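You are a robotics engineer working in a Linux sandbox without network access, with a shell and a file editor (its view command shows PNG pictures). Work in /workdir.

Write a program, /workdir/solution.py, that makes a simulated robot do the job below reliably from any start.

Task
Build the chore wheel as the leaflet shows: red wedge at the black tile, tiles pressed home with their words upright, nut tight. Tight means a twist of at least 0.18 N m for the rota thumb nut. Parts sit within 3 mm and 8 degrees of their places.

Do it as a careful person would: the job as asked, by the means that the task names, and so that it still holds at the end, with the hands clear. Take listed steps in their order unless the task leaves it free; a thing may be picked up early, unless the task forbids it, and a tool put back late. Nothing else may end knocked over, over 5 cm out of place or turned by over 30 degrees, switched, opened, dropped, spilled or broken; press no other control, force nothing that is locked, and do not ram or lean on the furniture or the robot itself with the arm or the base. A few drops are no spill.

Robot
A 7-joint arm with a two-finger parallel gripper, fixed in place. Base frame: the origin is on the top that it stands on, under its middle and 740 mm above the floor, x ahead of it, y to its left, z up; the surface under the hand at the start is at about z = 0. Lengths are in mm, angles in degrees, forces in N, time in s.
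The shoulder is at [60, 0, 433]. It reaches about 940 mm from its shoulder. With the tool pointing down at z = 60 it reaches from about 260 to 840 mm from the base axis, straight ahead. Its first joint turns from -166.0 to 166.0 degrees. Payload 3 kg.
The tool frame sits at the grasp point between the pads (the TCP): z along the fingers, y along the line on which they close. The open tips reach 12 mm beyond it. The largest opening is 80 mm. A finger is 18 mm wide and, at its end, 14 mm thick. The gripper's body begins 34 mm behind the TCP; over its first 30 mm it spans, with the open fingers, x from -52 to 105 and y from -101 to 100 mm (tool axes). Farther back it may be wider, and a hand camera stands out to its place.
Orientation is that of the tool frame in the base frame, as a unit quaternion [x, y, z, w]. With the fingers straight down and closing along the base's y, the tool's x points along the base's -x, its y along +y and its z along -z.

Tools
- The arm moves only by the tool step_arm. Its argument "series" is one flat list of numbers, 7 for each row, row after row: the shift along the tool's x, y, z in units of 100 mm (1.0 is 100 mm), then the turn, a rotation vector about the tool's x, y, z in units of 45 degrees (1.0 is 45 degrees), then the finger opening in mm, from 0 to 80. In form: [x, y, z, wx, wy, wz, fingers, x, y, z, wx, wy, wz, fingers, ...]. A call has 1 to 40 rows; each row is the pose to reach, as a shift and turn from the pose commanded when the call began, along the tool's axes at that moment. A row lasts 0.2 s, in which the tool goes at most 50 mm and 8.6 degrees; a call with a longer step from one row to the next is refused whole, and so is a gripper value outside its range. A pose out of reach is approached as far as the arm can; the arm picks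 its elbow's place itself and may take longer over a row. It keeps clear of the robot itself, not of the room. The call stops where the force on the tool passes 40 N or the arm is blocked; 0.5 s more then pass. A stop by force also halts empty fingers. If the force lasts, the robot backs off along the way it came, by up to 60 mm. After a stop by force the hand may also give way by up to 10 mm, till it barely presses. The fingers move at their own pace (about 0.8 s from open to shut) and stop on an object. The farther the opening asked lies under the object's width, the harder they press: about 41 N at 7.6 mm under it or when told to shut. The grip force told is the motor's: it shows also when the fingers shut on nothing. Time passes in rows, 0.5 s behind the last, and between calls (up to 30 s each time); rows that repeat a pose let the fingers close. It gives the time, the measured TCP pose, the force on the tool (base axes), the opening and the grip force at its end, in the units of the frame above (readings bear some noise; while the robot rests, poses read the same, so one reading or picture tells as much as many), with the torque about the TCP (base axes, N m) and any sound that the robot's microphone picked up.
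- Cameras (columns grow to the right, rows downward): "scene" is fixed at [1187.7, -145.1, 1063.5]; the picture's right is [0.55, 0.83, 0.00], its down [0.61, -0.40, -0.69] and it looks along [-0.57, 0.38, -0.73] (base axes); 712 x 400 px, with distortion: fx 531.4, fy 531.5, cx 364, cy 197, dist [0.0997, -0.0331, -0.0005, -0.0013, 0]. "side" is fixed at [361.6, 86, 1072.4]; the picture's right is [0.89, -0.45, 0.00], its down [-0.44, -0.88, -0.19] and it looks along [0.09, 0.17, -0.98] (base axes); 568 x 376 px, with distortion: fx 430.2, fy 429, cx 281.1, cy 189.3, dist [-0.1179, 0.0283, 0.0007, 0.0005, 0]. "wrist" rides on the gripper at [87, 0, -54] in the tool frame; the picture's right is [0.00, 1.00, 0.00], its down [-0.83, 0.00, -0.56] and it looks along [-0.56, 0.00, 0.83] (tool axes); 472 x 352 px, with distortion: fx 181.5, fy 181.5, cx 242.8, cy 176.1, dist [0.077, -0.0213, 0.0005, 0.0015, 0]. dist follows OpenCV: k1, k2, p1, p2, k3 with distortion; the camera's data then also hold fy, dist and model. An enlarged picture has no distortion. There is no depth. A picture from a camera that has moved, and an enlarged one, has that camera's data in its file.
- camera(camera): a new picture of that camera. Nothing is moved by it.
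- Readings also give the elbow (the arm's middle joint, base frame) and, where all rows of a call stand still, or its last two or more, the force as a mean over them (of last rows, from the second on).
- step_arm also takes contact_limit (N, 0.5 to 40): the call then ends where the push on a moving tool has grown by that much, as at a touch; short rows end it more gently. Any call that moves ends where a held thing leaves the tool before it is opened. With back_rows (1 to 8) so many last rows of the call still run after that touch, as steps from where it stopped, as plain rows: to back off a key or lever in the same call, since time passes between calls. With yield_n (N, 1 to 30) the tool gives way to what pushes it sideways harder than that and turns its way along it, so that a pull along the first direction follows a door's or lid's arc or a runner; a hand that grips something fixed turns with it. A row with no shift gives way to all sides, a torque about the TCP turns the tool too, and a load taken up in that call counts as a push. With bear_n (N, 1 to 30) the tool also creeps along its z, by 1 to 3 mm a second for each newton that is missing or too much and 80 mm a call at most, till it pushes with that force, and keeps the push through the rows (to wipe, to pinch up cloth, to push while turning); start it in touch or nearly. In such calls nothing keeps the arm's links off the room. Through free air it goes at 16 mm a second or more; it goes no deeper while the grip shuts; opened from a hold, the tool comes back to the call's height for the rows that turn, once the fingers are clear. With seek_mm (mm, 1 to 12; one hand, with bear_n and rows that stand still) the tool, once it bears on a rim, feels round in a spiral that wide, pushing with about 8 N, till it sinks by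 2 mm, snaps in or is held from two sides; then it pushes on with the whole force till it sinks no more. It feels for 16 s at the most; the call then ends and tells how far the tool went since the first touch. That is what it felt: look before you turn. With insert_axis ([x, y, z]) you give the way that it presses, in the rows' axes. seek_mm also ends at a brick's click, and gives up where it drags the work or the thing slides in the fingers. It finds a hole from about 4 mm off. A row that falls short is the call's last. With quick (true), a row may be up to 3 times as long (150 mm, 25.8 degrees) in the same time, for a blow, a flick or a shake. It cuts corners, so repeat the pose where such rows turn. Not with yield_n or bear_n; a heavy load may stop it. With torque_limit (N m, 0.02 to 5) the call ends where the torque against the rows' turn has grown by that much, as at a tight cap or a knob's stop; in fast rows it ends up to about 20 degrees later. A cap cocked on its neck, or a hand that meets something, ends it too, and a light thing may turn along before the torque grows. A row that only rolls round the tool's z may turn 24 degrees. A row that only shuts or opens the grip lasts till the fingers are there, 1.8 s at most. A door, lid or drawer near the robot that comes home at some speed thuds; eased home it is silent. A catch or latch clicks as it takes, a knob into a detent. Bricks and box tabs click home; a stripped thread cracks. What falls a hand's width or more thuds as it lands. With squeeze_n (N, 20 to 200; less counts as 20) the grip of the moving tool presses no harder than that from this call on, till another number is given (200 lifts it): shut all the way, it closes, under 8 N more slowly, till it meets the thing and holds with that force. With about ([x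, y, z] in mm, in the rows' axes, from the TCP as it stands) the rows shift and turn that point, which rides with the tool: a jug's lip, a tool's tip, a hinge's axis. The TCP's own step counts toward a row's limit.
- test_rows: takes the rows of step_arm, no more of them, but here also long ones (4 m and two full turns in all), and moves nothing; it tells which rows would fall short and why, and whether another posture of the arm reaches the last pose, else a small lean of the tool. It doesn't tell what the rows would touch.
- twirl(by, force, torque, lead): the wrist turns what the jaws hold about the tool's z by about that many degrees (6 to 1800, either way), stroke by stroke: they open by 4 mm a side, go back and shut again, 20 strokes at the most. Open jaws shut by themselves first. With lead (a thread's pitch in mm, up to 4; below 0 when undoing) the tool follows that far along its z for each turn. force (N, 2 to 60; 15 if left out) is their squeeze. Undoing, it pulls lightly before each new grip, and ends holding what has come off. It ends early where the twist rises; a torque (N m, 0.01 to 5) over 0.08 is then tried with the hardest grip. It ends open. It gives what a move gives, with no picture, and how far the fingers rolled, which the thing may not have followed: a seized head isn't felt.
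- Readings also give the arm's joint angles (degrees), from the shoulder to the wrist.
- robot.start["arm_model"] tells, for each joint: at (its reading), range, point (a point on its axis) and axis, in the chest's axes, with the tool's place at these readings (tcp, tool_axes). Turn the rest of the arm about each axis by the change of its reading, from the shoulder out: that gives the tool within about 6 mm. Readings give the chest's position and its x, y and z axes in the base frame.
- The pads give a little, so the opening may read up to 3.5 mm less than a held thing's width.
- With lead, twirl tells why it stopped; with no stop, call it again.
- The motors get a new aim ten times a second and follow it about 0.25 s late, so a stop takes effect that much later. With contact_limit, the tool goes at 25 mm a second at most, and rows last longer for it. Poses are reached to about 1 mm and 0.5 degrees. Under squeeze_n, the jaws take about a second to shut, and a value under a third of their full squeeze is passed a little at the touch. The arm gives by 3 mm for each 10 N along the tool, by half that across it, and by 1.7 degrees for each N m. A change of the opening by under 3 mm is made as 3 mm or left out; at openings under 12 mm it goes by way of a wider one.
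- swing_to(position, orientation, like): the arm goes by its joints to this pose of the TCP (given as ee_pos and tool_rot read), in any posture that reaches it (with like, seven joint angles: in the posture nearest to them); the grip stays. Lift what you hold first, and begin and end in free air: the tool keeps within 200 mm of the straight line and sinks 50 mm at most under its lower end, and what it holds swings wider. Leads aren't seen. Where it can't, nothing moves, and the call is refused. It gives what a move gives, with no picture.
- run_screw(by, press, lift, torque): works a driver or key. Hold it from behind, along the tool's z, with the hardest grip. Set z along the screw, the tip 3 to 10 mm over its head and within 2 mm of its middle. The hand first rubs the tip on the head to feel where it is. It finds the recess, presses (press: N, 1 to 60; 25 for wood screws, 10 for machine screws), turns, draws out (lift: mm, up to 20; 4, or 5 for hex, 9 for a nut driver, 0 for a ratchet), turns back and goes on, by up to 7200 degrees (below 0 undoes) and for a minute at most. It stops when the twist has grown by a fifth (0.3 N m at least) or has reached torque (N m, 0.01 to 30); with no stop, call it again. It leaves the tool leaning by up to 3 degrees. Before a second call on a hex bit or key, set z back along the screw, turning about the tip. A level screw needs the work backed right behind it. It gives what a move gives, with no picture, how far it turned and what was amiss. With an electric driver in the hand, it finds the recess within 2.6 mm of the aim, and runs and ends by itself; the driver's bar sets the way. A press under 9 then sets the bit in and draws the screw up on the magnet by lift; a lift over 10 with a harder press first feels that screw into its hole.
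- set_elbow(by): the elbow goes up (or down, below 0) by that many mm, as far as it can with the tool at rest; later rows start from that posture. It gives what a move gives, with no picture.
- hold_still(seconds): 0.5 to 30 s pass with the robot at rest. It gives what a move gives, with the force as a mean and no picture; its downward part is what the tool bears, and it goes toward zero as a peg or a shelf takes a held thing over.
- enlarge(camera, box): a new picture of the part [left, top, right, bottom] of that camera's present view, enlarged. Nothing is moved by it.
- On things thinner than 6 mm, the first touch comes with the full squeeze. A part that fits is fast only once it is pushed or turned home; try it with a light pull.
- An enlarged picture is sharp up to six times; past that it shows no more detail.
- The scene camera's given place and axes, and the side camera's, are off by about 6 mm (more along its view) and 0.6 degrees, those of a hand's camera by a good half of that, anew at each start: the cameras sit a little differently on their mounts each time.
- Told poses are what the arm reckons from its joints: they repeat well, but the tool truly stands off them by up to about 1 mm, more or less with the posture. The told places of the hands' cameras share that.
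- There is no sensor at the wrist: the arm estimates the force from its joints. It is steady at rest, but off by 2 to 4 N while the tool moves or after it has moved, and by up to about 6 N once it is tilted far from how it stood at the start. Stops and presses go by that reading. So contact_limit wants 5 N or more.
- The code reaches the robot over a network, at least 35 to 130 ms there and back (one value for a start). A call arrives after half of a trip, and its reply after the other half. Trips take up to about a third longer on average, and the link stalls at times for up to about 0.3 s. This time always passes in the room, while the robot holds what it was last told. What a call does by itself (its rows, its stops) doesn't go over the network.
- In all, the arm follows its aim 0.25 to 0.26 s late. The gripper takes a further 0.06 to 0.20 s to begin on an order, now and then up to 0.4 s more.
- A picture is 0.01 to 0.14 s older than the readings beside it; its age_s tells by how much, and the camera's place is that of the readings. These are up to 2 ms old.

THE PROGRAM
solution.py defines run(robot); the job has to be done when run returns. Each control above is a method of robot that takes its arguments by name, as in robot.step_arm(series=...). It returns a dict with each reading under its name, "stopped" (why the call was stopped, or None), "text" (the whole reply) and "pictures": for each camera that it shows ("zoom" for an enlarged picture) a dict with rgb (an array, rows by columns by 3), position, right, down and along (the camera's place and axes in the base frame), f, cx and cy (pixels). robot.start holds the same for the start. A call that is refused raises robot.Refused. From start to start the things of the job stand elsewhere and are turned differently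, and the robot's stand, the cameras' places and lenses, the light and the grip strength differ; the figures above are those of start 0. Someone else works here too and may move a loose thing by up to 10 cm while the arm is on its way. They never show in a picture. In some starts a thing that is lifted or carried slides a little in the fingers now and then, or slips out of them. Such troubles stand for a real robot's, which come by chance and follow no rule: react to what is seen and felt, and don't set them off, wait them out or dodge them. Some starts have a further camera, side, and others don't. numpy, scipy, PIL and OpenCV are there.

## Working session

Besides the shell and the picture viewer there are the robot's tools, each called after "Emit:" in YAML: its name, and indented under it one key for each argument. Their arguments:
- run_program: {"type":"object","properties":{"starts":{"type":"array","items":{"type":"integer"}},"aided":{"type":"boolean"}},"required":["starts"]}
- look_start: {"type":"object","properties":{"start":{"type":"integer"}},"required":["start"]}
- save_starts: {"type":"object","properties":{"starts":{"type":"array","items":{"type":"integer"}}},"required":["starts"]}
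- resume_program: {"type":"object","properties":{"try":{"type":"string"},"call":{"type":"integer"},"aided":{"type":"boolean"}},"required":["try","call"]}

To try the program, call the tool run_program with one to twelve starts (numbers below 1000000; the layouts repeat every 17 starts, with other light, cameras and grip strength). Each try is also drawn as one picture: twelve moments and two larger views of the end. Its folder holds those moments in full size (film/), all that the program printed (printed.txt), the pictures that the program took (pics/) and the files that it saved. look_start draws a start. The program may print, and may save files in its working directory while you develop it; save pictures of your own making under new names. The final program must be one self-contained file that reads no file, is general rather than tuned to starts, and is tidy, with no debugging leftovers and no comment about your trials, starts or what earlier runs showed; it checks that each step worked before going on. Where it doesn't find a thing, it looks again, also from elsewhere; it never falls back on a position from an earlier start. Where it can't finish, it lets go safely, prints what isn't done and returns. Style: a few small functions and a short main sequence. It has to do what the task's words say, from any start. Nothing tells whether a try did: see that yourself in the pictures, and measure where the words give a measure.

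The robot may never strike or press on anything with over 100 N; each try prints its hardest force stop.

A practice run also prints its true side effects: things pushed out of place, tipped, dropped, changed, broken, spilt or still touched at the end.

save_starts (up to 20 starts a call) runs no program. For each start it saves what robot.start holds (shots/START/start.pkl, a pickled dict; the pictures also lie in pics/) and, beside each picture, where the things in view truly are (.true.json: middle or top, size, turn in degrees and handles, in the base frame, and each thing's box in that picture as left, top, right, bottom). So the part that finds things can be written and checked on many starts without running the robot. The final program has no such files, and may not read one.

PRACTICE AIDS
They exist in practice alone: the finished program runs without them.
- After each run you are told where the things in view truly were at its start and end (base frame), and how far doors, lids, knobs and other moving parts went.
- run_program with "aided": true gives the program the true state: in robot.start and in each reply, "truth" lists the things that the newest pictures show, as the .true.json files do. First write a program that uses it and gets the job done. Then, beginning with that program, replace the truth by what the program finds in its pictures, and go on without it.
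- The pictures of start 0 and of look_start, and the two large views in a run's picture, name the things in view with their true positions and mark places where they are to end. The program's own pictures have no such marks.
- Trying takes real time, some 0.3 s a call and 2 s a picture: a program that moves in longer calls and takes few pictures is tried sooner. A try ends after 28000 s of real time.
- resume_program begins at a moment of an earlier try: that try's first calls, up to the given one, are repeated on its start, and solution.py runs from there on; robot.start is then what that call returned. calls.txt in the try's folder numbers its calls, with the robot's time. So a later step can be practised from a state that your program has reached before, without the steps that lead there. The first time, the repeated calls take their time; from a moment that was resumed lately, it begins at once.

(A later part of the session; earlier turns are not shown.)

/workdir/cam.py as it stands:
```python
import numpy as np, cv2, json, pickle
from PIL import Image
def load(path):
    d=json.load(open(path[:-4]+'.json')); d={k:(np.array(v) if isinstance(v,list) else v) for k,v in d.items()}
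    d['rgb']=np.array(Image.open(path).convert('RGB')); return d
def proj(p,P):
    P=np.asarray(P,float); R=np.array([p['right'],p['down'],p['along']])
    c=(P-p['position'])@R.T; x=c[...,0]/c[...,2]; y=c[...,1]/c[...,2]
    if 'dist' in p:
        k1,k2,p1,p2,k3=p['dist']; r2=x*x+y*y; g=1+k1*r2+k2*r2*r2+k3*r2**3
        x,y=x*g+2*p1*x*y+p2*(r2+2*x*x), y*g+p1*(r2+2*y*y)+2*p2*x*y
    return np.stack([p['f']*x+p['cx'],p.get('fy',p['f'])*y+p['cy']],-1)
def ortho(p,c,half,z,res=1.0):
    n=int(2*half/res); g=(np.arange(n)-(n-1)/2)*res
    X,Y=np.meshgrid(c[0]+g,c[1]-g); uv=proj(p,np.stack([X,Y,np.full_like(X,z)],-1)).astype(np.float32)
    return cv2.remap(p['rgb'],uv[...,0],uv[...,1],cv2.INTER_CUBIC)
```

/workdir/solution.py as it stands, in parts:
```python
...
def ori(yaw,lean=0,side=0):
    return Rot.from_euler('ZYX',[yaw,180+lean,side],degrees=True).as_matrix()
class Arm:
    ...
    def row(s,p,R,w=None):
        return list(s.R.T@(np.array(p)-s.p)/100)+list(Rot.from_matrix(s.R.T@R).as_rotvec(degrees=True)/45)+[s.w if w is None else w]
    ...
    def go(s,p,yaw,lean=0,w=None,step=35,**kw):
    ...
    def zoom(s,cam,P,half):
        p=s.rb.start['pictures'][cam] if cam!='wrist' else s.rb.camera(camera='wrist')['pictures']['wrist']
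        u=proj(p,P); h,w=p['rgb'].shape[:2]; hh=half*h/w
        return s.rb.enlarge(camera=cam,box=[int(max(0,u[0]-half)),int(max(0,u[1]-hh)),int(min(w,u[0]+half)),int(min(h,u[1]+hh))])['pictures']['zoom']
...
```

View /workdir/pics/a.png

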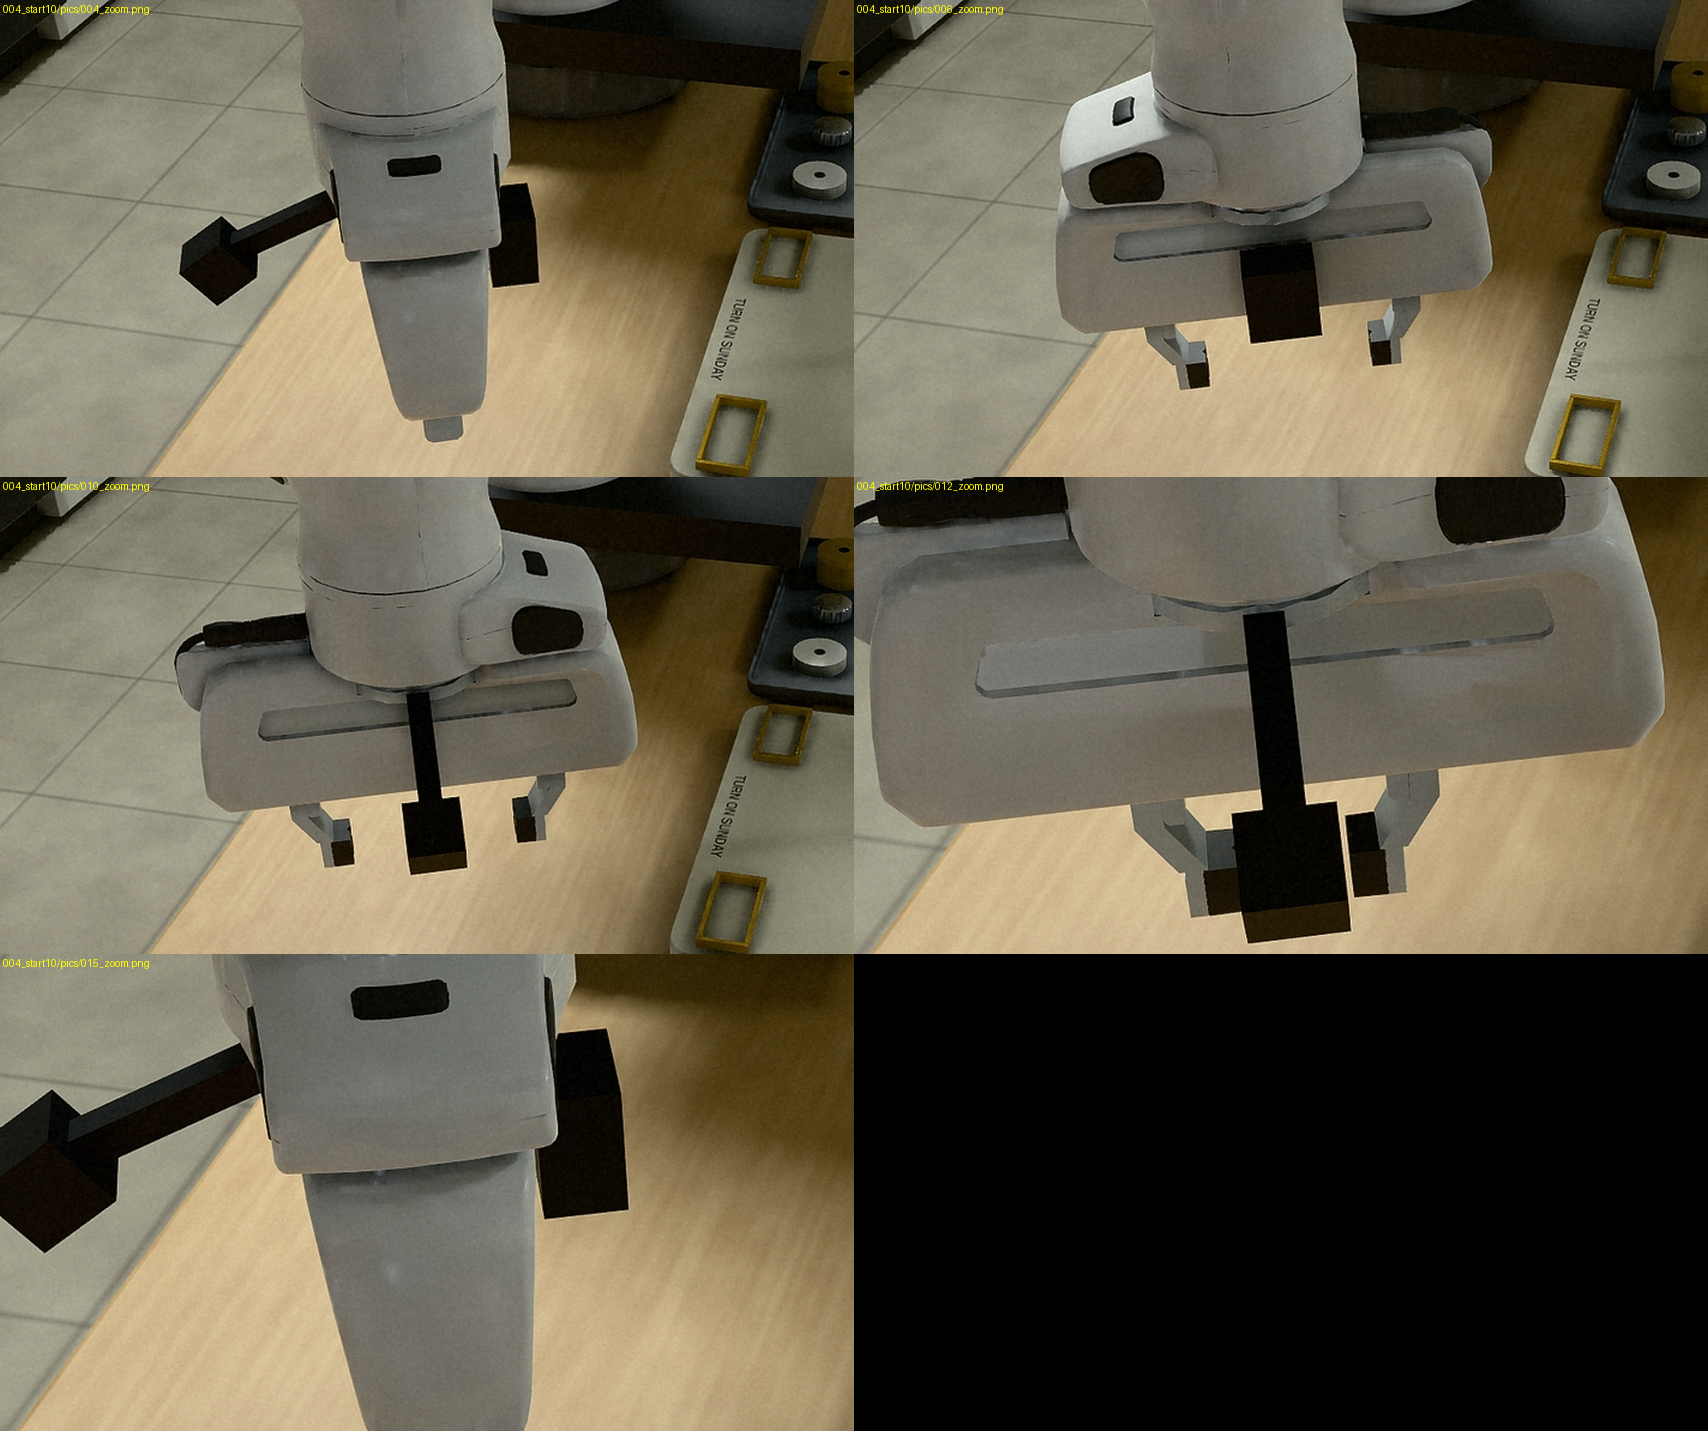

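View /workdir/pics/b.png

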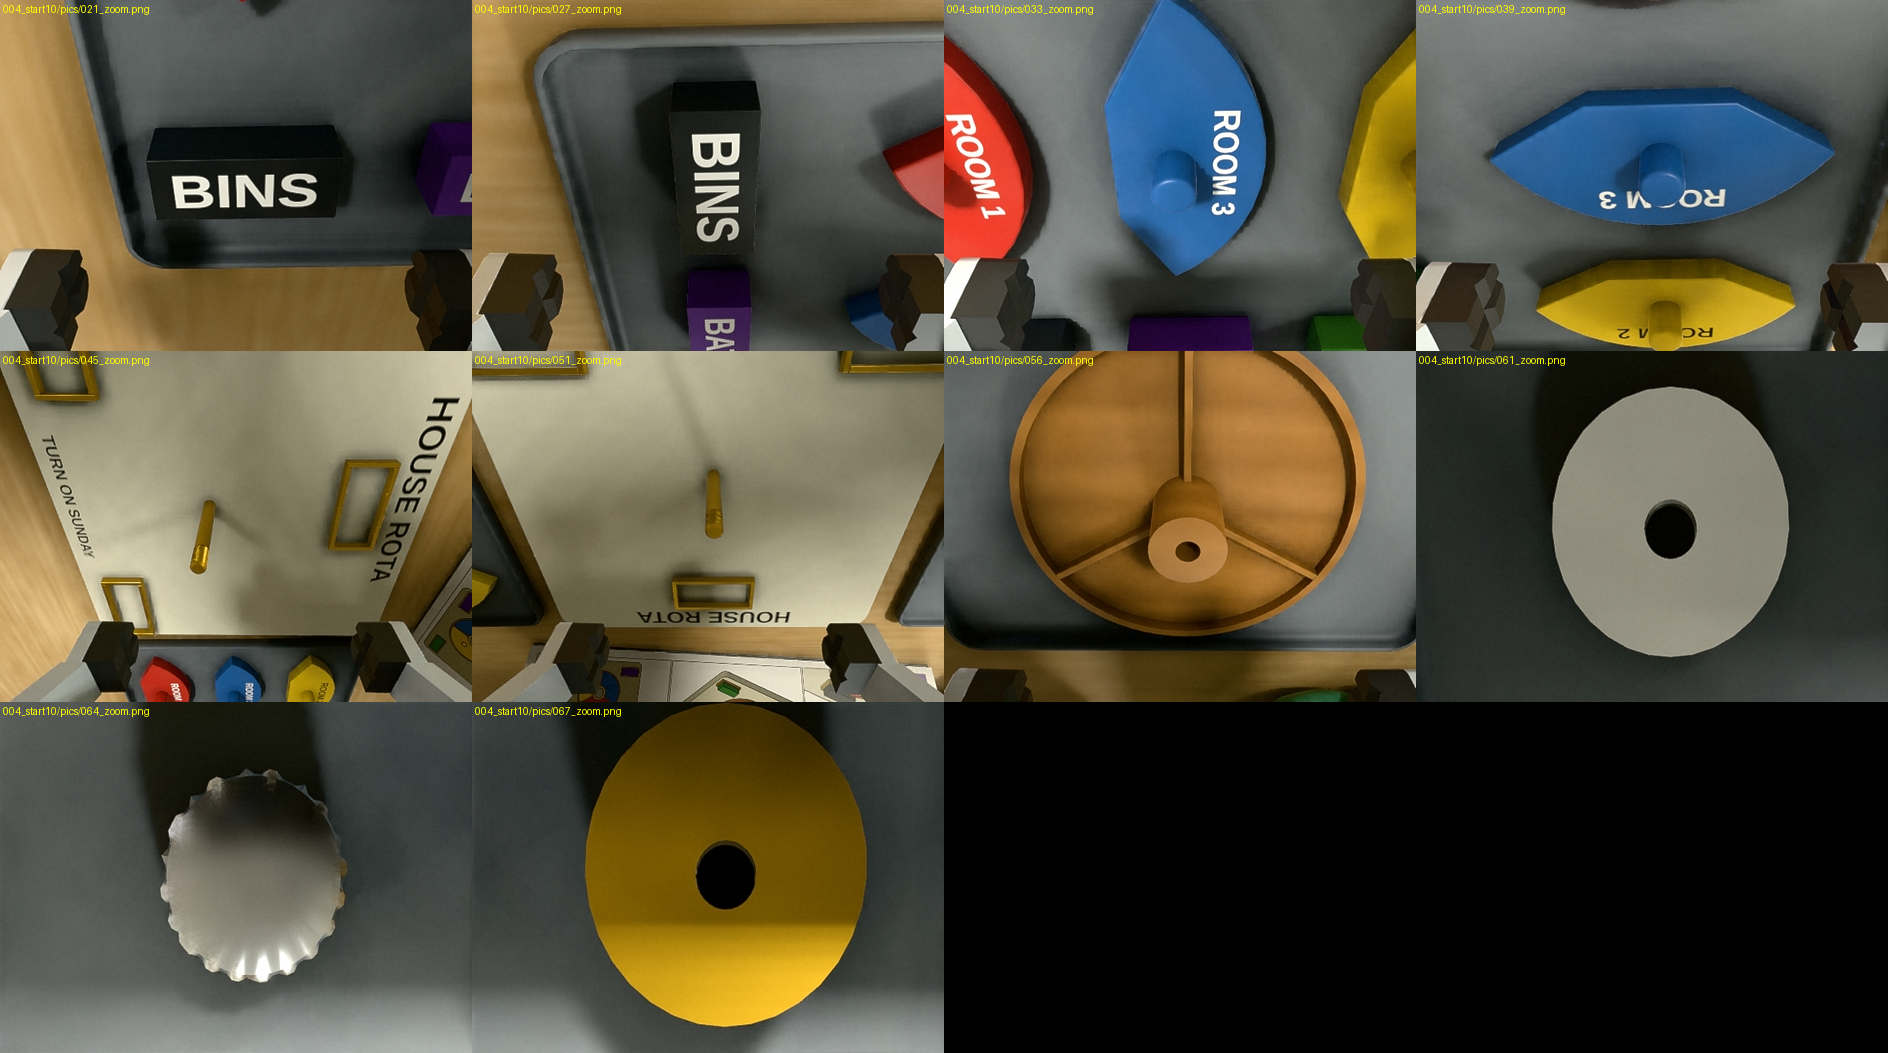

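```bash
cd /workdir; cat base.txt > solution.py; cat >> solution.py <<'E'
import re
def run(robot):
    a=Arm(robot)
    groups=[([100,380,200],90,[(37,238,27),(-63,238,27),(47,230,27),(105,238,20),(5,238,20),(115,234,20),(173,238,20),(73,238,20)]),
            ([400,0,200],0,[(188,-23,20),(188,45,20),(188,113,27),(188,-37,27),(188,-105,20),(188,-173,20),(243,106,27),(239,38,20),(235,-30,20)])]
    for home,y0,pts in groups:
        a.go([350,300,250],45); a.go(home,y0,30); print(a.p,a.r['joint angles'])
        for p in pts:
            p=np.array(p,float); print(p)
            for dy in [-45,-30,-15,0,15,30,45]:
                out=[]
                for lean in [0,10,20,30,35,40,45,50,55]:
                    R=ori(y0+dy,lean); d=np.array([np.cos(np.radians(y0+dy)),np.sin(np.radians(y0+dy)),0])
                    t=robot.test_rows(series=a.row(p+d*130+[0,0,80],R)+a.row(p+d*50+[0,0,20],R)+a.row(p,R))['text']
                    m=re.search(r'row ([\d, ]+) \(.*short by ([\d.]+)',t)
                    out.append('ok' if 'every' in t else ('b' if 'body' in t else 'j')+m.group(1).replace(', ','')+':'+m.group(2)[:-2]+('*' if 'no clear posture' not in t else ''))
                print('  ',dy,' '.join(f'{o:9}' for o in out))
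E
```

```text
(no output)
```

Emit:
run_program:
  starts: [0]
  aided: true

```text
start 0: the program ran to its end; ended at 89 s after 1075 calls; force stops 0; side effects: none; picture: runs/005_start0/film.png
truly, at the start (base frame, mm): rota board middle [387.0, 317.0, 41.0], turned -4.0 degrees; nylon spacer middle [173.0, 238.0, 9.0], turned 180.0 degrees; rota disc middle [105.0, 365.0, 23.0], turned 0.0 degrees; hub cap middle [37.0, 238.0, 17.0], turned 180.0 degrees; red room wedge middle [629.0, 241.0, 17.0], turned -4.0 degrees; yellow room wedge middle [640.0, 403.0, 17.0], turned -4.0 degrees; blue room wedge middle [635.0, 322.0, 17.0], turned -4.0 degrees; rota thumb nut middle [105.0, 238.0, 12.0], turned 180.0 degrees; black bins tile middle [739.0, 228.0, 13.0], turned 86.0 degrees; green floors tile middle [750.0, 400.0, 13.0], turned 86.0 degrees; purple bath tile middle [745.0, 314.0, 13.0], turned 86.0 degrees
truly, at the end (base frame, mm): rota board middle [387.0, 317.0, 41.0], turned -4.0 degrees; nylon spacer middle [173.0, 238.0, 9.0], turned 180.0 degrees; rota disc middle [105.0, 365.0, 23.0], turned 0.0 degrees; hub cap middle [37.0, 238.0, 17.0], turned 180.0 degrees; red room wedge middle [629.0, 241.0, 17.0], turned -4.0 degrees; yellow room wedge middle [640.0, 403.0, 17.0], turned -4.0 degrees; blue room wedge middle [635.0, 322.0, 17.0], turned -4.0 degrees; rota thumb nut middle [105.0, 238.0, 12.0], turned 180.0 degrees; black bins tile middle [739.0, 228.0, 13.0], turned 86.0 degrees; green floors tile middle [750.0, 400.0, 13.0], turned 86.0 degrees; purple bath tile middle [745.0, 314.0, 13.0], turned 86.0 degrees
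    ok        ok        ok        ok       
   0 ok        ok        ok        ok        ok        ok        ok        ok        ok       
   15 b3:3      ok        ok        ok        ok        ok        ok        ok        ok       
   30 b3:30     b3:21     b3:17     ok        ok        ok        ok        ok        ok       
   45 b23:12    b3:55     b3:46     b3:37     b3:33     b3:29     b3:25     b3:20     b3:6     
[243. 106.  27.]
   -45 ok        ok        ok        ok        ok        ok        ok        ok        ok       
   -30 b3:8      ok        ok        ok        ok        ok        ok        ok        ok       
   -15 j3:16     ok        ok        ok        ok        ok        ok        ok        ok       
   0 j3:15     ok        ok        ok        ok        ok        ok        ok        ok       
   15 j3:16     ok        ok        ok        ok        ok        ok        ok        ok       
   30 j3:13     ok        ok        ok        ok        ok        ok        ok        ok       
   45 ok        ok        ok        ok        ok        ok        ok        ok        ok       
[239.  38.  20.]
   -45 ok        ok        ok        ok        ok        ok        ok        ok        ok       
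   -30 b3:13     ok        ok        ok        ok        ok        ok        ok        ok       
   -15 b3:20     b3:3      ok        ok        ok        ok        ok        ok        ok       
   0 b3:20     ok        ok        ok        ok        ok        ok        ok        ok       
   15 b3:20     ok        ok        ok        ok        ok        ok        ok        ok       
   30 b3:12     ok        ok        ok        ok        ok        ok        ok        ok       
   45 ok        ok        ok        ok        ok        ok        ok        ok        ok       
[235. -30.  20.]
   -45 ok        ok        ok        ok        ok        ok        ok        ok        ok       
   -30 b3:18     ok        ok        ok        ok        ok        ok        ok        ok       
   -15 b3:25     b3:6      ok        ok        ok        ok        ok        ok        ok       
   0 b3:25     b3:6      ok        ok        ok        ok        ok        ok        ok       
   15 b3:25     b3:12     ok        ok        ok        ok        ok        ok        ok       
   30 b3:17     ok        ok        ok        ok        ok        ok        ok        ok       
   45 ok        ok        ok        ok        ok        ok        ok        ok        ok
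```

```bash
cd /workdir; d=$(ls -d runs/* | tail -1); cat $d/printed.txt
```

```text
[ 98.5 377.5 200.5] [50.0, 16.1, 34.4, 138.1, -13.2, 60.1, 5.1]
[ 37. 238.  27.]
   -45 b23:33    b23:26    b23:18    b23:8     b23:4     b3:54     b3:50     b3:47     b3:44    
   -30 b23:14    b3:44     b3:35     b3:26     b3:21     b3:18     b3:15     b3:10     b3:4     
   -15 b23:14    b3:35     b3:6      ok        ok        ok        ok        ok        ok       
   0 b23:14    b3:35     ok        ok        ok        ok        ok        ok        ok       
   15 b23:14    b3:35     b3:4      ok        ok        ok        ok        ok        ok       
   30 b23:14    b3:43     b3:34     b3:25     b3:21     b3:18     b3:13     b3:9      ok       
   45 b23:31    b23:25    b23:19    b23:11    b23:6     b3:55     b3:50     b3:47     b3:44    
[-63. 238.  27.]
   -45 b23:33    b23:27    b23:19    b23:13    b23:8     b3:55     b3:52     b3:48     b3:45    
   -30 b23:14    b3:44     b3:35     b3:26     b3:21     b3:18     b3:13     b3:9      b3:3     
   -15 b23:19    b3:34     b3:6      ok        ok        ok        ok        ok        ok       
   0 b23:23    b3:34     ok        ok        ok        ok        ok        ok        ok       
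   15 b23:25    b3:34     b3:4      ok        ok        ok        ok        ok        ok       
   30 b23:23    b3:42     b3:33     b3:25     b3:21     b3:17     b3:13     b3:9      ok       
   45 b23:31    b23:25    b23:19    b23:11    b23:6     b3:54     b3:51     b3:46     b3:43    
[ 47. 230.  27.]
   -45 b23:33    b23:26    b23:18    b23:8     b23:4     b3:54     b3:50     b3:47     b3:44    
   -30 b23:14    b3:52     b3:44     b3:36     b3:31     b3:28     b3:25     b3:21     b3:17    
   -15 b23:16    b3:35     b3:15     b3:7      ok        ok        ok        ok        ok       
   0 b23:15    b3:35     ok        ok        ok        ok        ok        ok        ok       
   15 b23:15    b3:35     b3:13     b3:6      ok        ok        ok        ok        ok       
   30 b23:16    b3:53     b3:44     b3:35     b3:31     b3:28     b3:24     b3:20     b3:16    
   45 b23:37    b23:33    b23:28    b23:23    b23:19    b23:16    b23:11    b23:6     b3:55    
[105. 238.  20.]
   -45 b23:27    b3:53     b3:18     b3:9      b3:3      ok        ok        ok        ok       
   -30 b23:27    b3:53     b3:16     ok        ok        ok        ok        ok        ok       
   -15 b23:26    b3:54     b3:16     ok        ok        ok        ok        ok        ok       
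   0 b23:27    b3:54     b3:16     ok        ok        ok        ok        ok        ok       
   15 b23:26    b3:54     b3:17     ok        ok        ok        ok        ok        ok       
   30 b23:27    b3:53     b3:34     b3:26     b3:21     b3:16     b3:10     ok        ok       
   45 b23:38    b23:29    b23:21    b23:11    b23:6     b3:55     b3:51     b3:47     b3:44    
[  5. 238.  20.]
   -45 b23:38    b23:31    b23:22    b23:13    b23:7     b3:57     b3:52     b3:48     b3:44    
   -30 b23:27    b3:53     b3:35     b3:26     b3:21     b3:17     b3:12     b3:3      ok       
   -15 b23:27    b3:53     b3:16     ok        ok        ok        ok        ok        ok       
   0 b23:26    b3:53     b3:16     ok        ok        ok        ok        ok        ok       
   15 b23:27    b3:53     b3:16     ok        ok        ok        ok        ok        ok       
   30 b23:27    b3:53     b3:34     b3:25     b3:20     b3:16     b3:10     ok        ok       
   45 b23:36    b23:30    b23:22    b23:11    b23:6     b3:55     b3:51     b3:46     b3:43    
[115. 234.  20.]
   -45 b23:27    b3:53     b3:16     b3:3      ok        ok        ok        ok        ok       
   -30 b23:27    b3:54     b3:17     ok        ok        ok        ok        ok        ok       
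   -15 b23:27    b3:54     b3:17     ok        ok        ok        ok        ok        ok       
   0 b23:27    b3:54     b3:17     ok        ok        ok        ok        ok        ok       
   15 b23:27    b3:54     b3:17     ok        ok        ok        ok        ok        ok       
   30 b23:26    b3:54     b3:38     b3:30     b3:27     b3:22     b3:17     b3:8      ok       
   45 b23:42    b23:35    b23:28    b23:18    b23:14    b23:8     b23:4     b3:53     b3:49    
[173. 238.  20.]
   -45 b23:17    b3:53     b3:17     ok        ok        ok        ok        ok        ok       
   -30 b23:18    b3:54     b3:17     ok        ok        ok        ok        ok        ok       
   -15 b23:3     b3:38     b3:16     ok        ok        ok        ok        ok        ok       
   0 ok        ok        ok        ok        ok        ok        ok        ok        ok       
   15 b3:22     b3:12     b3:3      ok        ok        ok        ok        ok        ok       
   30 b3:52     b3:43     b3:34     b3:26     b3:21     b3:17     b3:10     ok        ok       
   45 b23:37    b23:30    b23:22    b23:11    b23:6     b3:55     b3:51     b3:47     b3:44    
[ 73. 238.  20.]
   -45 b23:27    b3:53     b3:43     b3:35     b3:31     b3:28     b3:22     b3:16     ok       
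   -30 b23:27    b3:53     b3:22     b3:13     b3:8      ok        ok        ok        ok       
   -15 b23:27    b3:53     b3:16     ok        ok        ok        ok        ok        ok       
   0 b23:27    b3:53     b3:16     ok        ok        ok        ok        ok        ok       
   15 b23:27    b3:53     b3:16     ok        ok        ok        ok        ok        ok       
   30 b23:27    b3:53     b3:34     b3:25     b3:21     b3:16     b3:10     ok        ok       
   45 b23:37    b23:30    b23:22    b23:11    b23:6     b3:55     b3:51     b3:47     b3:44    
[398.9  -1.1 200.5] [3.8, 8.0, -3.9, 146.5, 0.7, 55.5, -0.5]
[188. -23.  20.]
   -45 b23:21    b23:14    b3:50     b3:37     b3:33     b3:28     b3:25     b3:20     b3:11    
   -30 j23:44    b23:17    b3:52     b3:33     b3:22     b3:10     ok        ok        ok       
   -15 j23:39    b23:12    b3:49     b3:30     b3:19     b3:8      ok        ok        ok       
   0 j23:39    b23:16    b3:52     b3:33     b3:21     b3:10     ok        ok        ok       
   15 b23:22    b23:15    b3:52     b3:33     b3:22     b3:10     ok        ok        ok       
   30 b23:13    b3:52     b3:44     b3:27     b3:16     b3:4      ok        ok        ok       
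   45 b23:13    b3:56     b3:47     b3:38     b3:34     b3:29     b3:25     b3:21     b3:8     
[188.  45.  20.]
   -45 b23:17    b23:3     b3:47     b3:38     b3:34     b3:29     b3:25     b3:20     b3:12    
   -30 b23:13    b3:49     b3:31     b3:17     b3:7      ok        ok        ok        ok       
   -15 b23:14    b23:8     b3:47     b3:29     b3:18     b3:7      ok        ok        ok       
   0 j23:37    b23:13    b3:49     b3:30     b3:19     b3:8      ok        ok        ok       
   15 j23:33    b23:8     b3:47     b3:28     b3:17     b3:6      ok        ok        ok       
   30 j23:34    b23:11    b3:48     b3:30     b3:19     b3:8      ok        ok        ok       
   45 b23:17    b23:11    b3:48     b3:38     b3:34     b3:29     b3:26     b3:21     b3:9     
[188. 113.  27.]
   -45 b23:38    b23:14    b3:47     b3:38     b3:34     b3:29     b3:25     b3:21     b3:18    
   -30 b23:10    b3:31     b3:13     b3:5      ok        ok        ok        ok        ok       
   -15 j23:13    b3:33     ok        ok        ok        ok        ok        ok        ok       
   0 j23:9     b3:33     ok        ok        ok        ok        ok        ok        ok       
   15 b23:10    b3:33     ok        ok        ok        ok        ok        ok        ok       
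   30 b23:9     b3:33     b3:13     b3:4      ok        ok        ok        ok        ok       
   45 b23:13    b23:3     b3:47     b3:38     b3:34     b3:30     b3:26     b3:22     b3:18    
[188. -37.  27.]
   -45 j23:45    b23:13    b3:48     b3:34     b3:30     b3:27     b3:24     b3:20     b3:16    
   -30 j23:38    b23:13    b3:48     b3:29     b3:18     b3:7      ok        ok        ok       
   -15 j23:35    b23:11    b3:47     b3:28     b3:17     b3:6      ok        ok        ok       
   0 j23:39    b23:13    b3:49     b3:30     b3:19     b3:8      ok        ok        ok       
   15 b23:15    b23:13    b3:46     b3:27     b3:17     b3:6      ok        ok        ok       
   30 b23:9     b3:33     b3:25     b3:13     ok        ok        ok        ok        ok       
   45 b23:13    b3:56     b3:47     b3:37     b3:34     b3:29     b3:25     b3:21     b3:18    
[ 188. -105.   20.]
   -45 j23:8     b3:45     b3:15     ok        ok        ok        ok        ok        ok       
   -30 b23:13    b3:48     b3:15     ok        ok        ok        ok        ok        ok       
   -15 b23:14    b3:49     b3:15     ok        ok        ok        ok        ok        ok       
   0 j23:11    b3:48     b3:13     ok        ok        ok        ok        ok        ok       
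   15 j23:18    b3:51     b3:27     ok        ok        ok        ok        ok        ok       
   30 b23:12    b3:48     b3:15     b3:17     ok        ok        ok        ok        ok       
   45 b23:25    b3:55     b3:46     b3:37     b3:34     b3:29     b3:25     b3:20     b3:7     
[ 188. -173.   20.]
   -45 b3:49     b3:30     b3:12     ok        ok        ok        ok        ok        ok       
   -30 b3:45     b3:26     b3:9      ok        ok        ok        ok        ok        ok       
   -15 ok        ok        ok        ok        ok        ok        ok        ok        ok       
   0 ok        ok        ok        ok        ok        ok        ok        ok        ok       
   15 b3:3      ok        ok        ok        ok        ok        ok        ok        ok       
   30 b3:30     b3:21     b3:17     ok        ok        ok        ok        ok        ok       
   45 b23:12    b3:55     b3:46     b3:37     b3:33     b3:29     b3:25     b3:20     b3:6     
[243. 106.  27.]
   -45 ok        ok        ok        ok        ok        ok        ok        ok        ok       
   -30 b3:8      ok        ok        ok        ok        ok        ok        ok        ok       
   -15 j3:16     ok        ok        ok        ok        ok        ok        ok        ok       
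   0 j3:15     ok        ok        ok        ok        ok        ok        ok        ok       
   15 j3:16     ok        ok        ok        ok        ok        ok        ok        ok       
   30 j3:13     ok        ok        ok        ok        ok        ok        ok        ok       
   45 ok        ok        ok        ok        ok        ok        ok        ok        ok       
[239.  38.  20.]
   -45 ok        ok        ok        ok        ok        ok        ok        ok        ok       
   -30 b3:13     ok        ok        ok        ok        ok        ok        ok        ok       
   -15 b3:20     b3:3      ok        ok        ok        ok        ok        ok        ok       
   0 b3:20     ok        ok        ok        ok        ok        ok        ok        ok       
   15 b3:20     ok        ok        ok        ok        ok        ok        ok        ok       
   30 b3:12     ok        ok        ok        ok        ok        ok        ok        ok       
   45 ok        ok        ok        ok        ok        ok        ok        ok        ok       
[235. -30.  20.]
   -45 ok        ok        ok        ok        ok        ok        ok        ok        ok       
   -30 b3:18     ok        ok        ok        ok        ok        ok        ok        ok       
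   -15 b3:25     b3:6      ok        ok        ok        ok        ok        ok        ok       
   0 b3:25     b3:6      ok        ok        ok        ok        ok        ok        ok       
   15 b3:25     b3:12     ok        ok        ok        ok        ok        ok        ok       
   30 b3:17     ok        ok        ok        ok        ok        ok        ok        ok       
   45 ok        ok        ok        ok        ok        ok        ok        ok        ok       
```

```bash
cd /workdir; cat base.txt > solution.py; cat >> solution.py <<'E'
import pickle
def run(robot):
    a=Arm(robot); T={t['name']:t for t in robot.start['truth']}; out=[]
    def shot(tag,P=None,half=None):
        p=robot.camera(camera='wrist')['pictures']['wrist'] if P is None else a.zoom('wrist',P,half)
        out.append(dict(tag=tag,pic=p,p=a.p.copy(),R=a.R.copy(),j=a.r['joint angles'],w=a.r['width']))
    b=np.array(T['rota board']['centre']); b[2]=14
    a.go([b[0],b[1],330],60); shot('over')
    for yaw,lean,z,d in [(0,0,200,30),(90,0,200,30),(180,0,200,30),(-60,0,200,30),(90,25,170,30),(20,-15,170,10),(140,20,130,0),(90,0,100,0),(45,0,110,0)]:
        e=np.array([np.cos(np.radians(yaw)),np.sin(np.radians(yaw)),0])
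        a.go(b*[1,1,0]+[0,0,z]+e*d,yaw,lean); print(yaw,lean,a.p,a.r['joint angles']); shot('board'); shot('boardz',b,130); shot('stud',b+[0,0,50],50)
    for sx,sy in [(0,85),(-95,-85),(95,-85)]:
        for yaw in [90,0]:
            c=b+[sx,sy,0]; a.go(c+[0,0,100],yaw);a.go(c+[0,0,50 if sy<0 or yaw==90 else 80],yaw); shot('sock',c,70); a.go(c+[0,0,100],yaw)
    for n,z,yaws,h in [('black bins tile',60,[0,90],65),('purple bath tile',60,[0,90],65),('green floors tile',60,[0,90],65),('blue room wedge',70,[0,90,180],100),('red room wedge',70,[90],100),('yellow room wedge',70,[90],100),('rota disc',110,[30,90,150],120)]:
        c=np.array(T[n]['centre'])
        for yaw in yaws:
            a.go([c[0],c[1],150],yaw); a.go([c[0],c[1],z],yaw)
            shot(n,c,h)
            a.go([c[0],c[1],150],yaw)
    for n in ['nylon spacer','rota thumb nut','hub cap']:
        c=np.array(T[n]['centre'])
        a.go([c[0],c[1]+90,110],90,10); shot(n,c,50)
        a.go([c[0],c[1]+60,90],90,35); shot(n,c,50)
    pickle.dump((out,T),open('shots.pkl','wb'))
E
```

```text
(no output)
```

Emit:
run_program:
  starts: [4]
  aided: true

```text
start 4: the program ran to its end; ended at 160 s after 176 calls; force stops 0; side effects: none; picture: runs/006_start4/film.png
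truly, at the start (base frame, mm): rota board middle [392.0, 310.0, 41.0], turned -1.0 degrees; nylon spacer middle [183.0, 237.0, 9.0], turned -177.0 degrees; rota disc middle [108.0, 361.0, 23.0], turned 3.0 degrees; hub cap middle [47.0, 230.0, 17.0], turned -177.0 degrees; red room wedge middle [635.0, 239.0, 17.0], turned 0.0 degrees; yellow room wedge middle [635.0, 401.0, 17.0], turned 0.0 degrees; blue room wedge middle [635.0, 320.0, 17.0], turned 0.0 degrees; rota thumb nut middle [115.0, 234.0, 12.0], turned -177.0 degrees; black bins tile middle [745.0, 234.0, 13.0], turned 90.0 degrees; green floors tile middle [745.0, 406.0, 13.0], turned 90.0 degrees; purple bath tile middle [745.0, 320.0, 13.0], turned 90.0 degrees; chore wheel leaflet middle [438.0, 614.0, 133.0], turned 2.0 degrees; grey piece tray middle [675.0, 320.0, 6.0], turned 0.0 degrees; grey disc tray middle [110.0, 316.0, 6.0], turned 3.0 degrees; blue network plug middle [718.0, 497.0, 7.0], turned -157.0 degrees
truly, at the end (base frame, mm): rota board middle [392.0, 310.0, 41.0], turned -1.0 degrees; nylon spacer middle [183.0, 237.0, 9.0], turned -177.0 degrees; rota disc middle [108.0, 361.0, 23.0], turned 3.0 degrees; hub cap middle [47.0, 230.0, 17.0], turned -177.0 degrees; red room wedge middle [635.0, 239.0, 17.0], turned 0.0 degrees; yellow room wedge middle [635.0, 401.0, 17.0], turned 0.0 degrees; blue room wedge middle [635.0, 320.0, 17.0], turned 0.0 degrees; rota thumb nut middle [115.0, 234.0, 12.0], turned -177.0 degrees; black bins tile middle [745.0, 234.0, 13.0], turned 90.0 degrees; green floors tile middle [745.0, 406.0, 13.0], turned 90.0 degrees; purple bath tile middle [745.0, 320.0, 13.0], turned 90.0 degrees; grey disc tray middle [110.0, 316.0, 6.0], turned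 3.0 degrees; green t-shirt middle [21.0, 588.0, 46.0], its own corners (two of the hem, then the upper outer ends) [[64.0, 687.0, 2.0], [45.0, 655.0, 2.0], [-19.0, 685.0, 31.0], [-5.0, 685.0, 4.0]], the middle of its top edge [0.0, 530.0, 79.0], 12% lying open; peg tub middle [-163.0, 660.0, 20.0], turned 0.0 degrees
0 0 [422.7 310.4 198.9] [41.3, 13.6, -0.7, 141.8, 0.7, 24.6, 40.5]
90 0 [391.5 339.8 200.3] [29.4, 13.6, 15.1, 142.3, -8.7, 24.7, -38.3]
180 0 [361.5 310.1 200. ] [15.3, 9.5, 28.3, 149.9, -12.0, 22.4, -125.7]
-60 0 [406.9 283.2 199.8] [43.8, 10.1, -4.2, 147.4, 1.4, 22.6, 98.3]
90 25 [391.8 339.3 169.9] [37.8, 24.6, 12.2, 126.7, -26.7, 52.2, -19.4]
20 -15 [401.3 313.4 170.6] [61.0, 17.9, -19.6, 150.7, -18.8, -1.2, 42.0]
140 20 [391.9 310.4 129.1] [30.4, 24.5, 12.7, 138.7, -63.2, 28.5, -39.4]
90 0 [392.3 309.6 100.6] [20.7, 30.1, 15.7, 140.3, -35.3, 13.1, -20.7]
45 0 [392.3 309.7 109.8] [29.9, 27.1, 9.1, 142.3, -20.6, 11.5, 13.4]
```

```bash
cd /workdir; cat > t4.py <<'E'
from cam import *
out,T=pickle.load(open('runs/006_start4/shots.pkl','rb'))
print([(i,o['tag']) for i,o in enumerate(out)])
def M(ims,cols,f):
    ims=list(ims)
    while len(ims)%cols: ims.append(ims[0]*0)
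    h=min(i.shape[0] for i in ims);w=min(i.shape[1] for i in ims)
    Image.fromarray(np.vstack([np.hstack([i[:h,:w] for i in ims[k:k+cols]]) for k in range(0,len(ims),cols)])).save(f)
M([out[i]['pic']['rgb'] for i in [0,4,5,6,13,22,24,27,28,29,30,31]],4,'pics/a.png')
M([out[i]['pic']['rgb'] for i in [34,36,38,40,45,46,47,48,49,51,52,53]],4,'pics/b.png')
E
python3 t4.py
```

```text
[(0, 'over'), (1, 'board'), (2, 'boardz'), (3, 'stud'), (4, 'board'), (5, 'boardz'), (6, 'stud'), (7, 'board'), (8, 'boardz'), (9, 'stud'), (10, 'board'), (11, 'boardz'), (12, 'stud'), (13, 'board'), (14, 'boardz'), (15, 'stud'), (16, 'board'), (17, 'boardz'), (18, 'stud'), (19, 'board'), (20, 'boardz'), (21, 'stud'), (22, 'board'), (23, 'boardz'), (24, 'stud'), (25, 'board'), (26, 'boardz'), (27, 'stud'), (28, 'sock'), (29, 'sock'), (30, 'sock'), (31, 'sock'), (32, 'sock'), (33, 'sock'), (34, 'black bins tile'), (35, 'black bins tile'), (36, 'purple bath tile'), (37, 'purple bath tile'), (38, 'green floors tile'), (39, 'green floors tile'), (40, 'blue room wedge'), (41, 'blue room wedge'), (42, 'blue room wedge'), (43, 'red room wedge'), (44, 'yellow room wedge'), (45, 'rota disc'), (46, 'rota disc'), (47, 'rota disc'), (48, 'nylon spacer'), (49, 'nylon spacer'), (50, 'rota thumb nut'), (51, 'rota thumb nut'), (52, 'hub cap'), (53, 'hub cap')]
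```

View /workdir/pics/a.png

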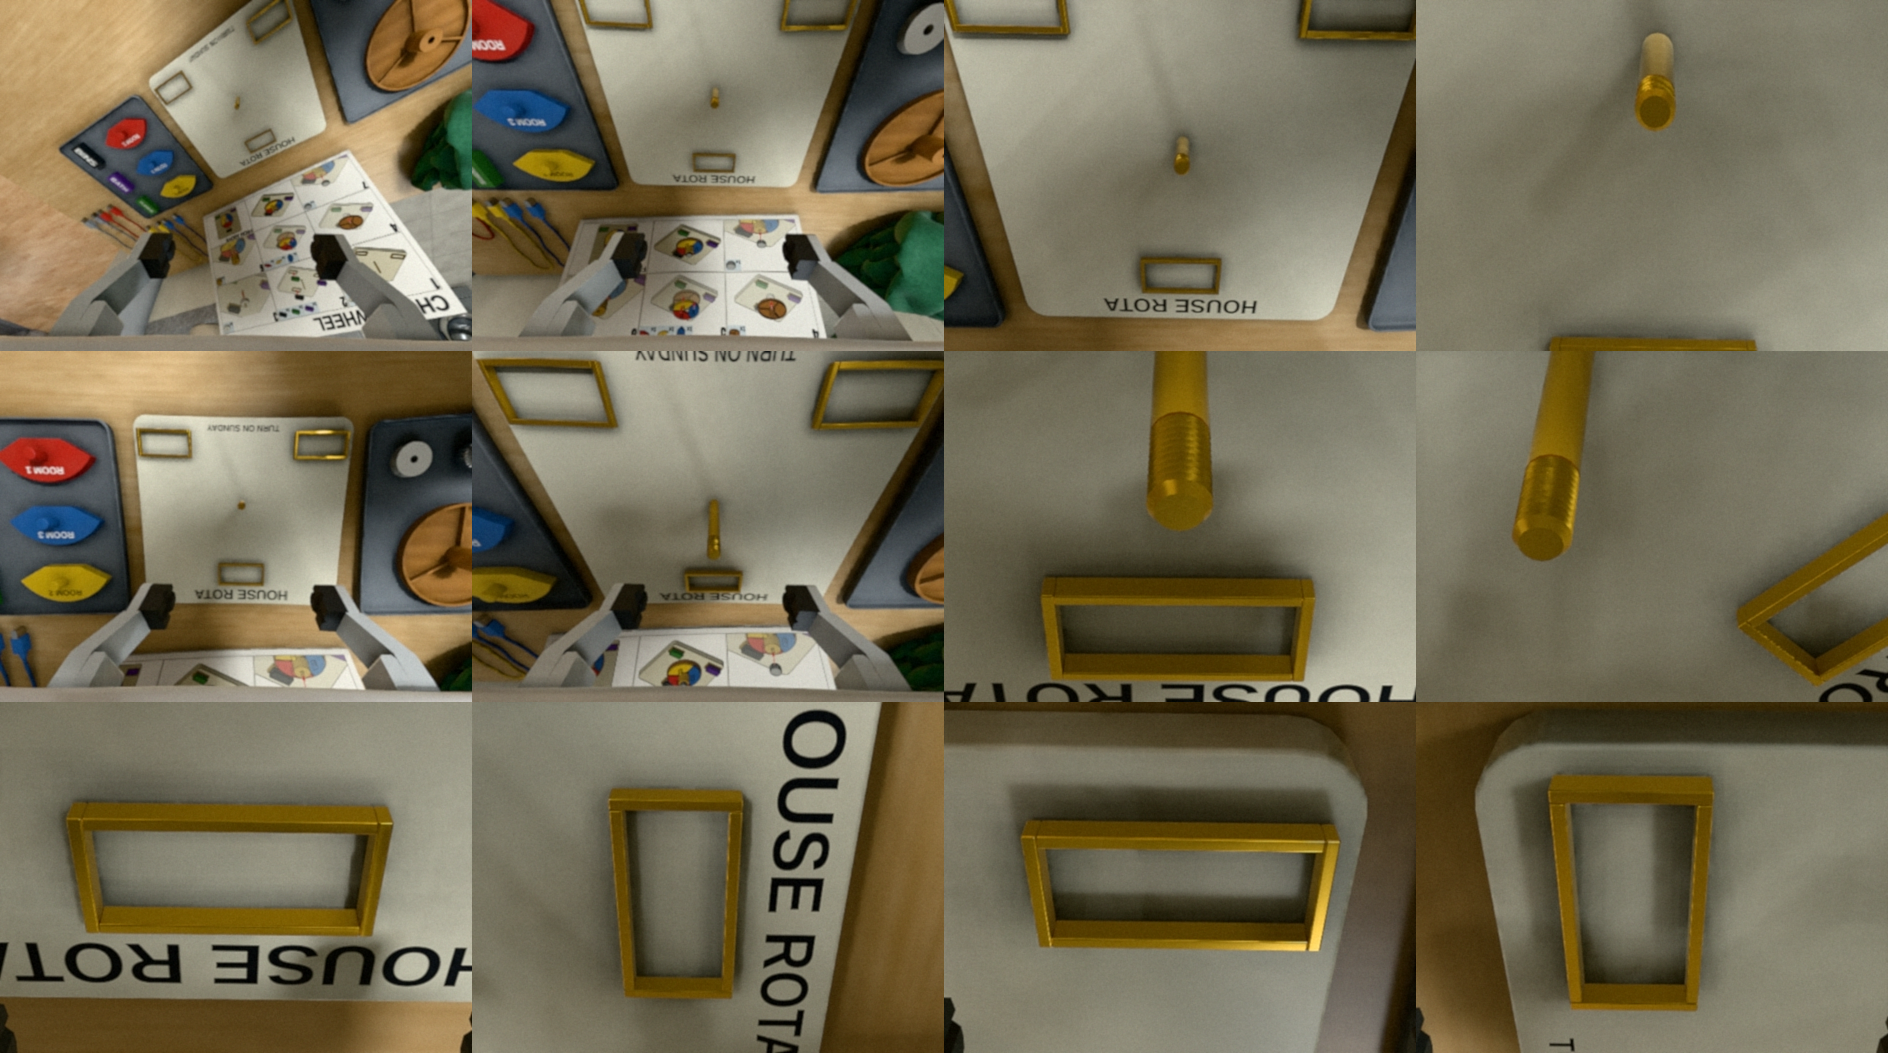

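View /workdir/pics/b.png

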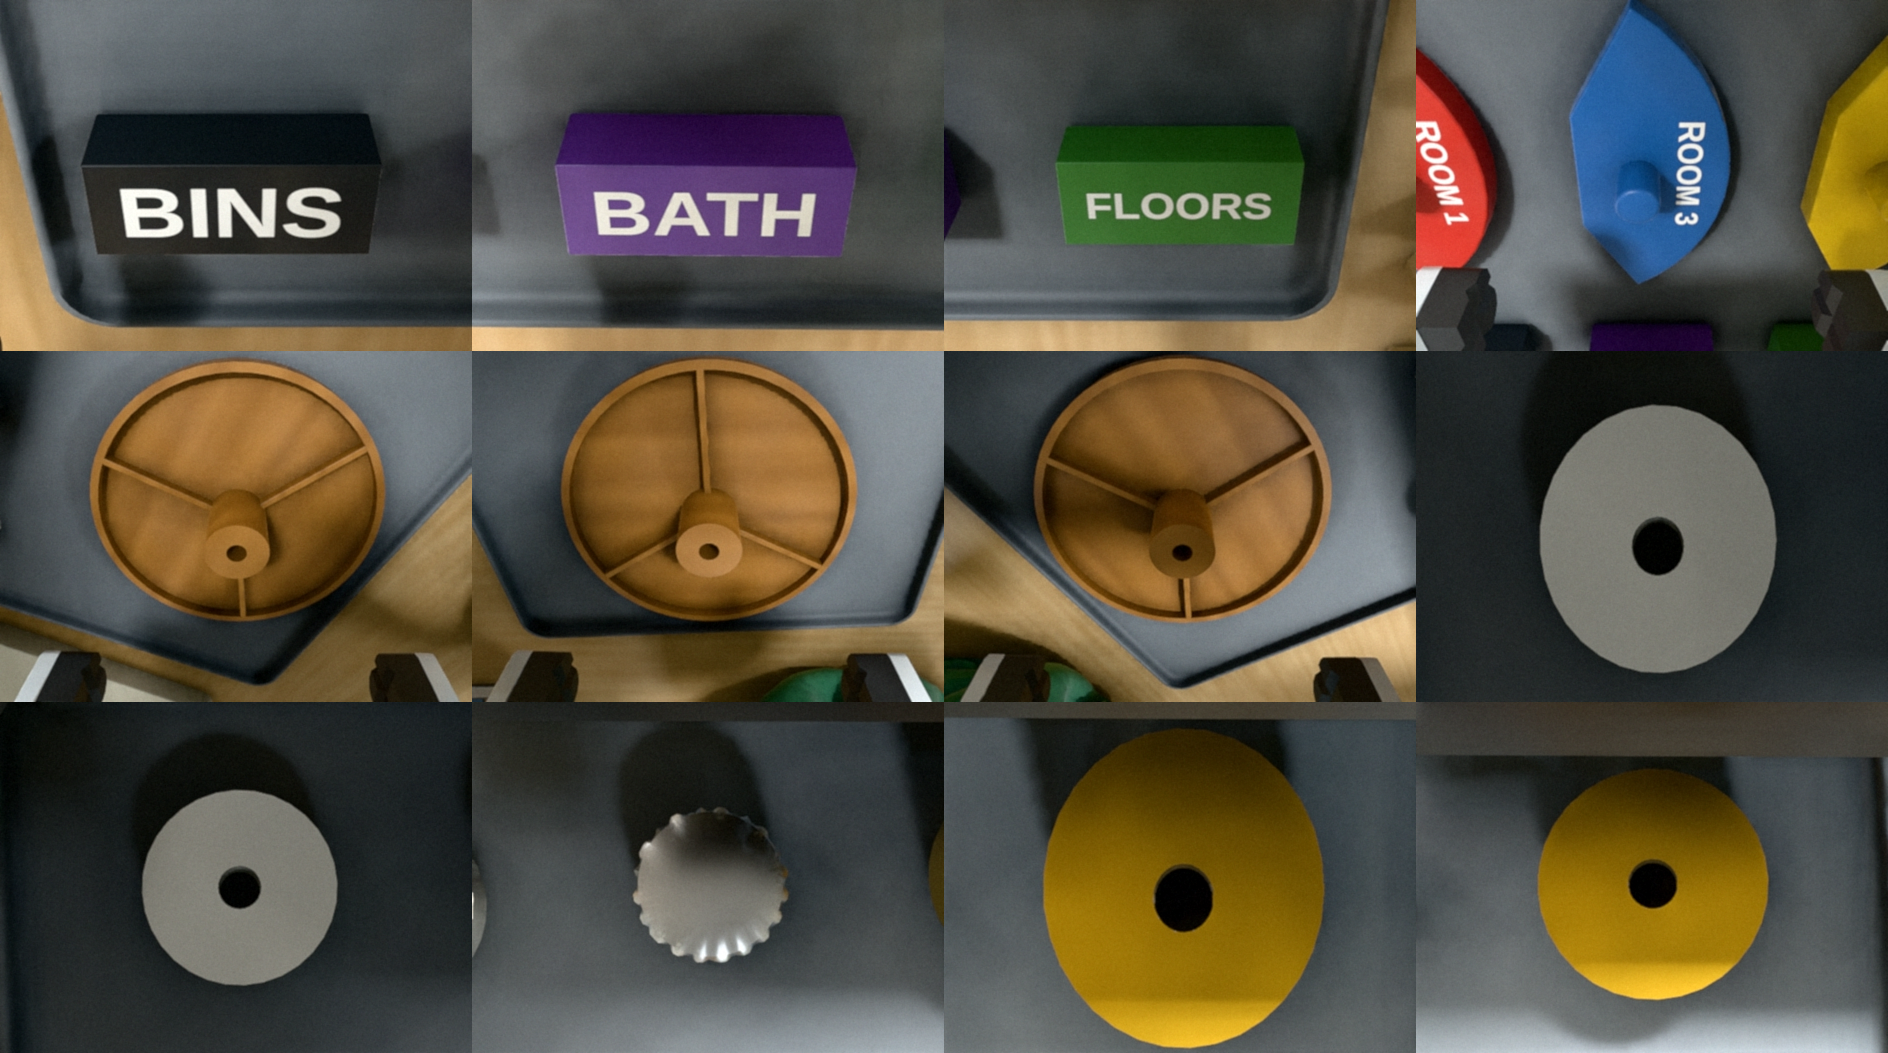

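```bash
cd /workdir; cat > t5.py <<'E'
from cam import *
out,T=pickle.load(open('runs/006_start4/shots.pkl','rb'))
def grid(im,half,res,step):
    im=im.copy(); n=im.shape[0]
    for v in np.arange(-(half//step)*step,half+1,step):
        for w in np.arange(-(half//step)*step,half+1,step):
            cv2.circle(im,(int(round(n/2+v/res)),int(round(n/2-w/res))),2 if v==0 or w==0 else 1,(255,0,255),-1)
    return im
ims=[grid(ortho(out[14]['pic'],(392,310),150,16,0.5),150,.5,20),grid(ortho(out[41]['pic'],(635,320),60,12,0.2),60,.2,10),grid(ortho(out[46]['pic'],(108,361),75,16,0.25),75,.25,10)]
Image.fromarray(np.hstack(ims)).save('pics/a.png')
E
python3 t5.py
```

```text
(no output)
```

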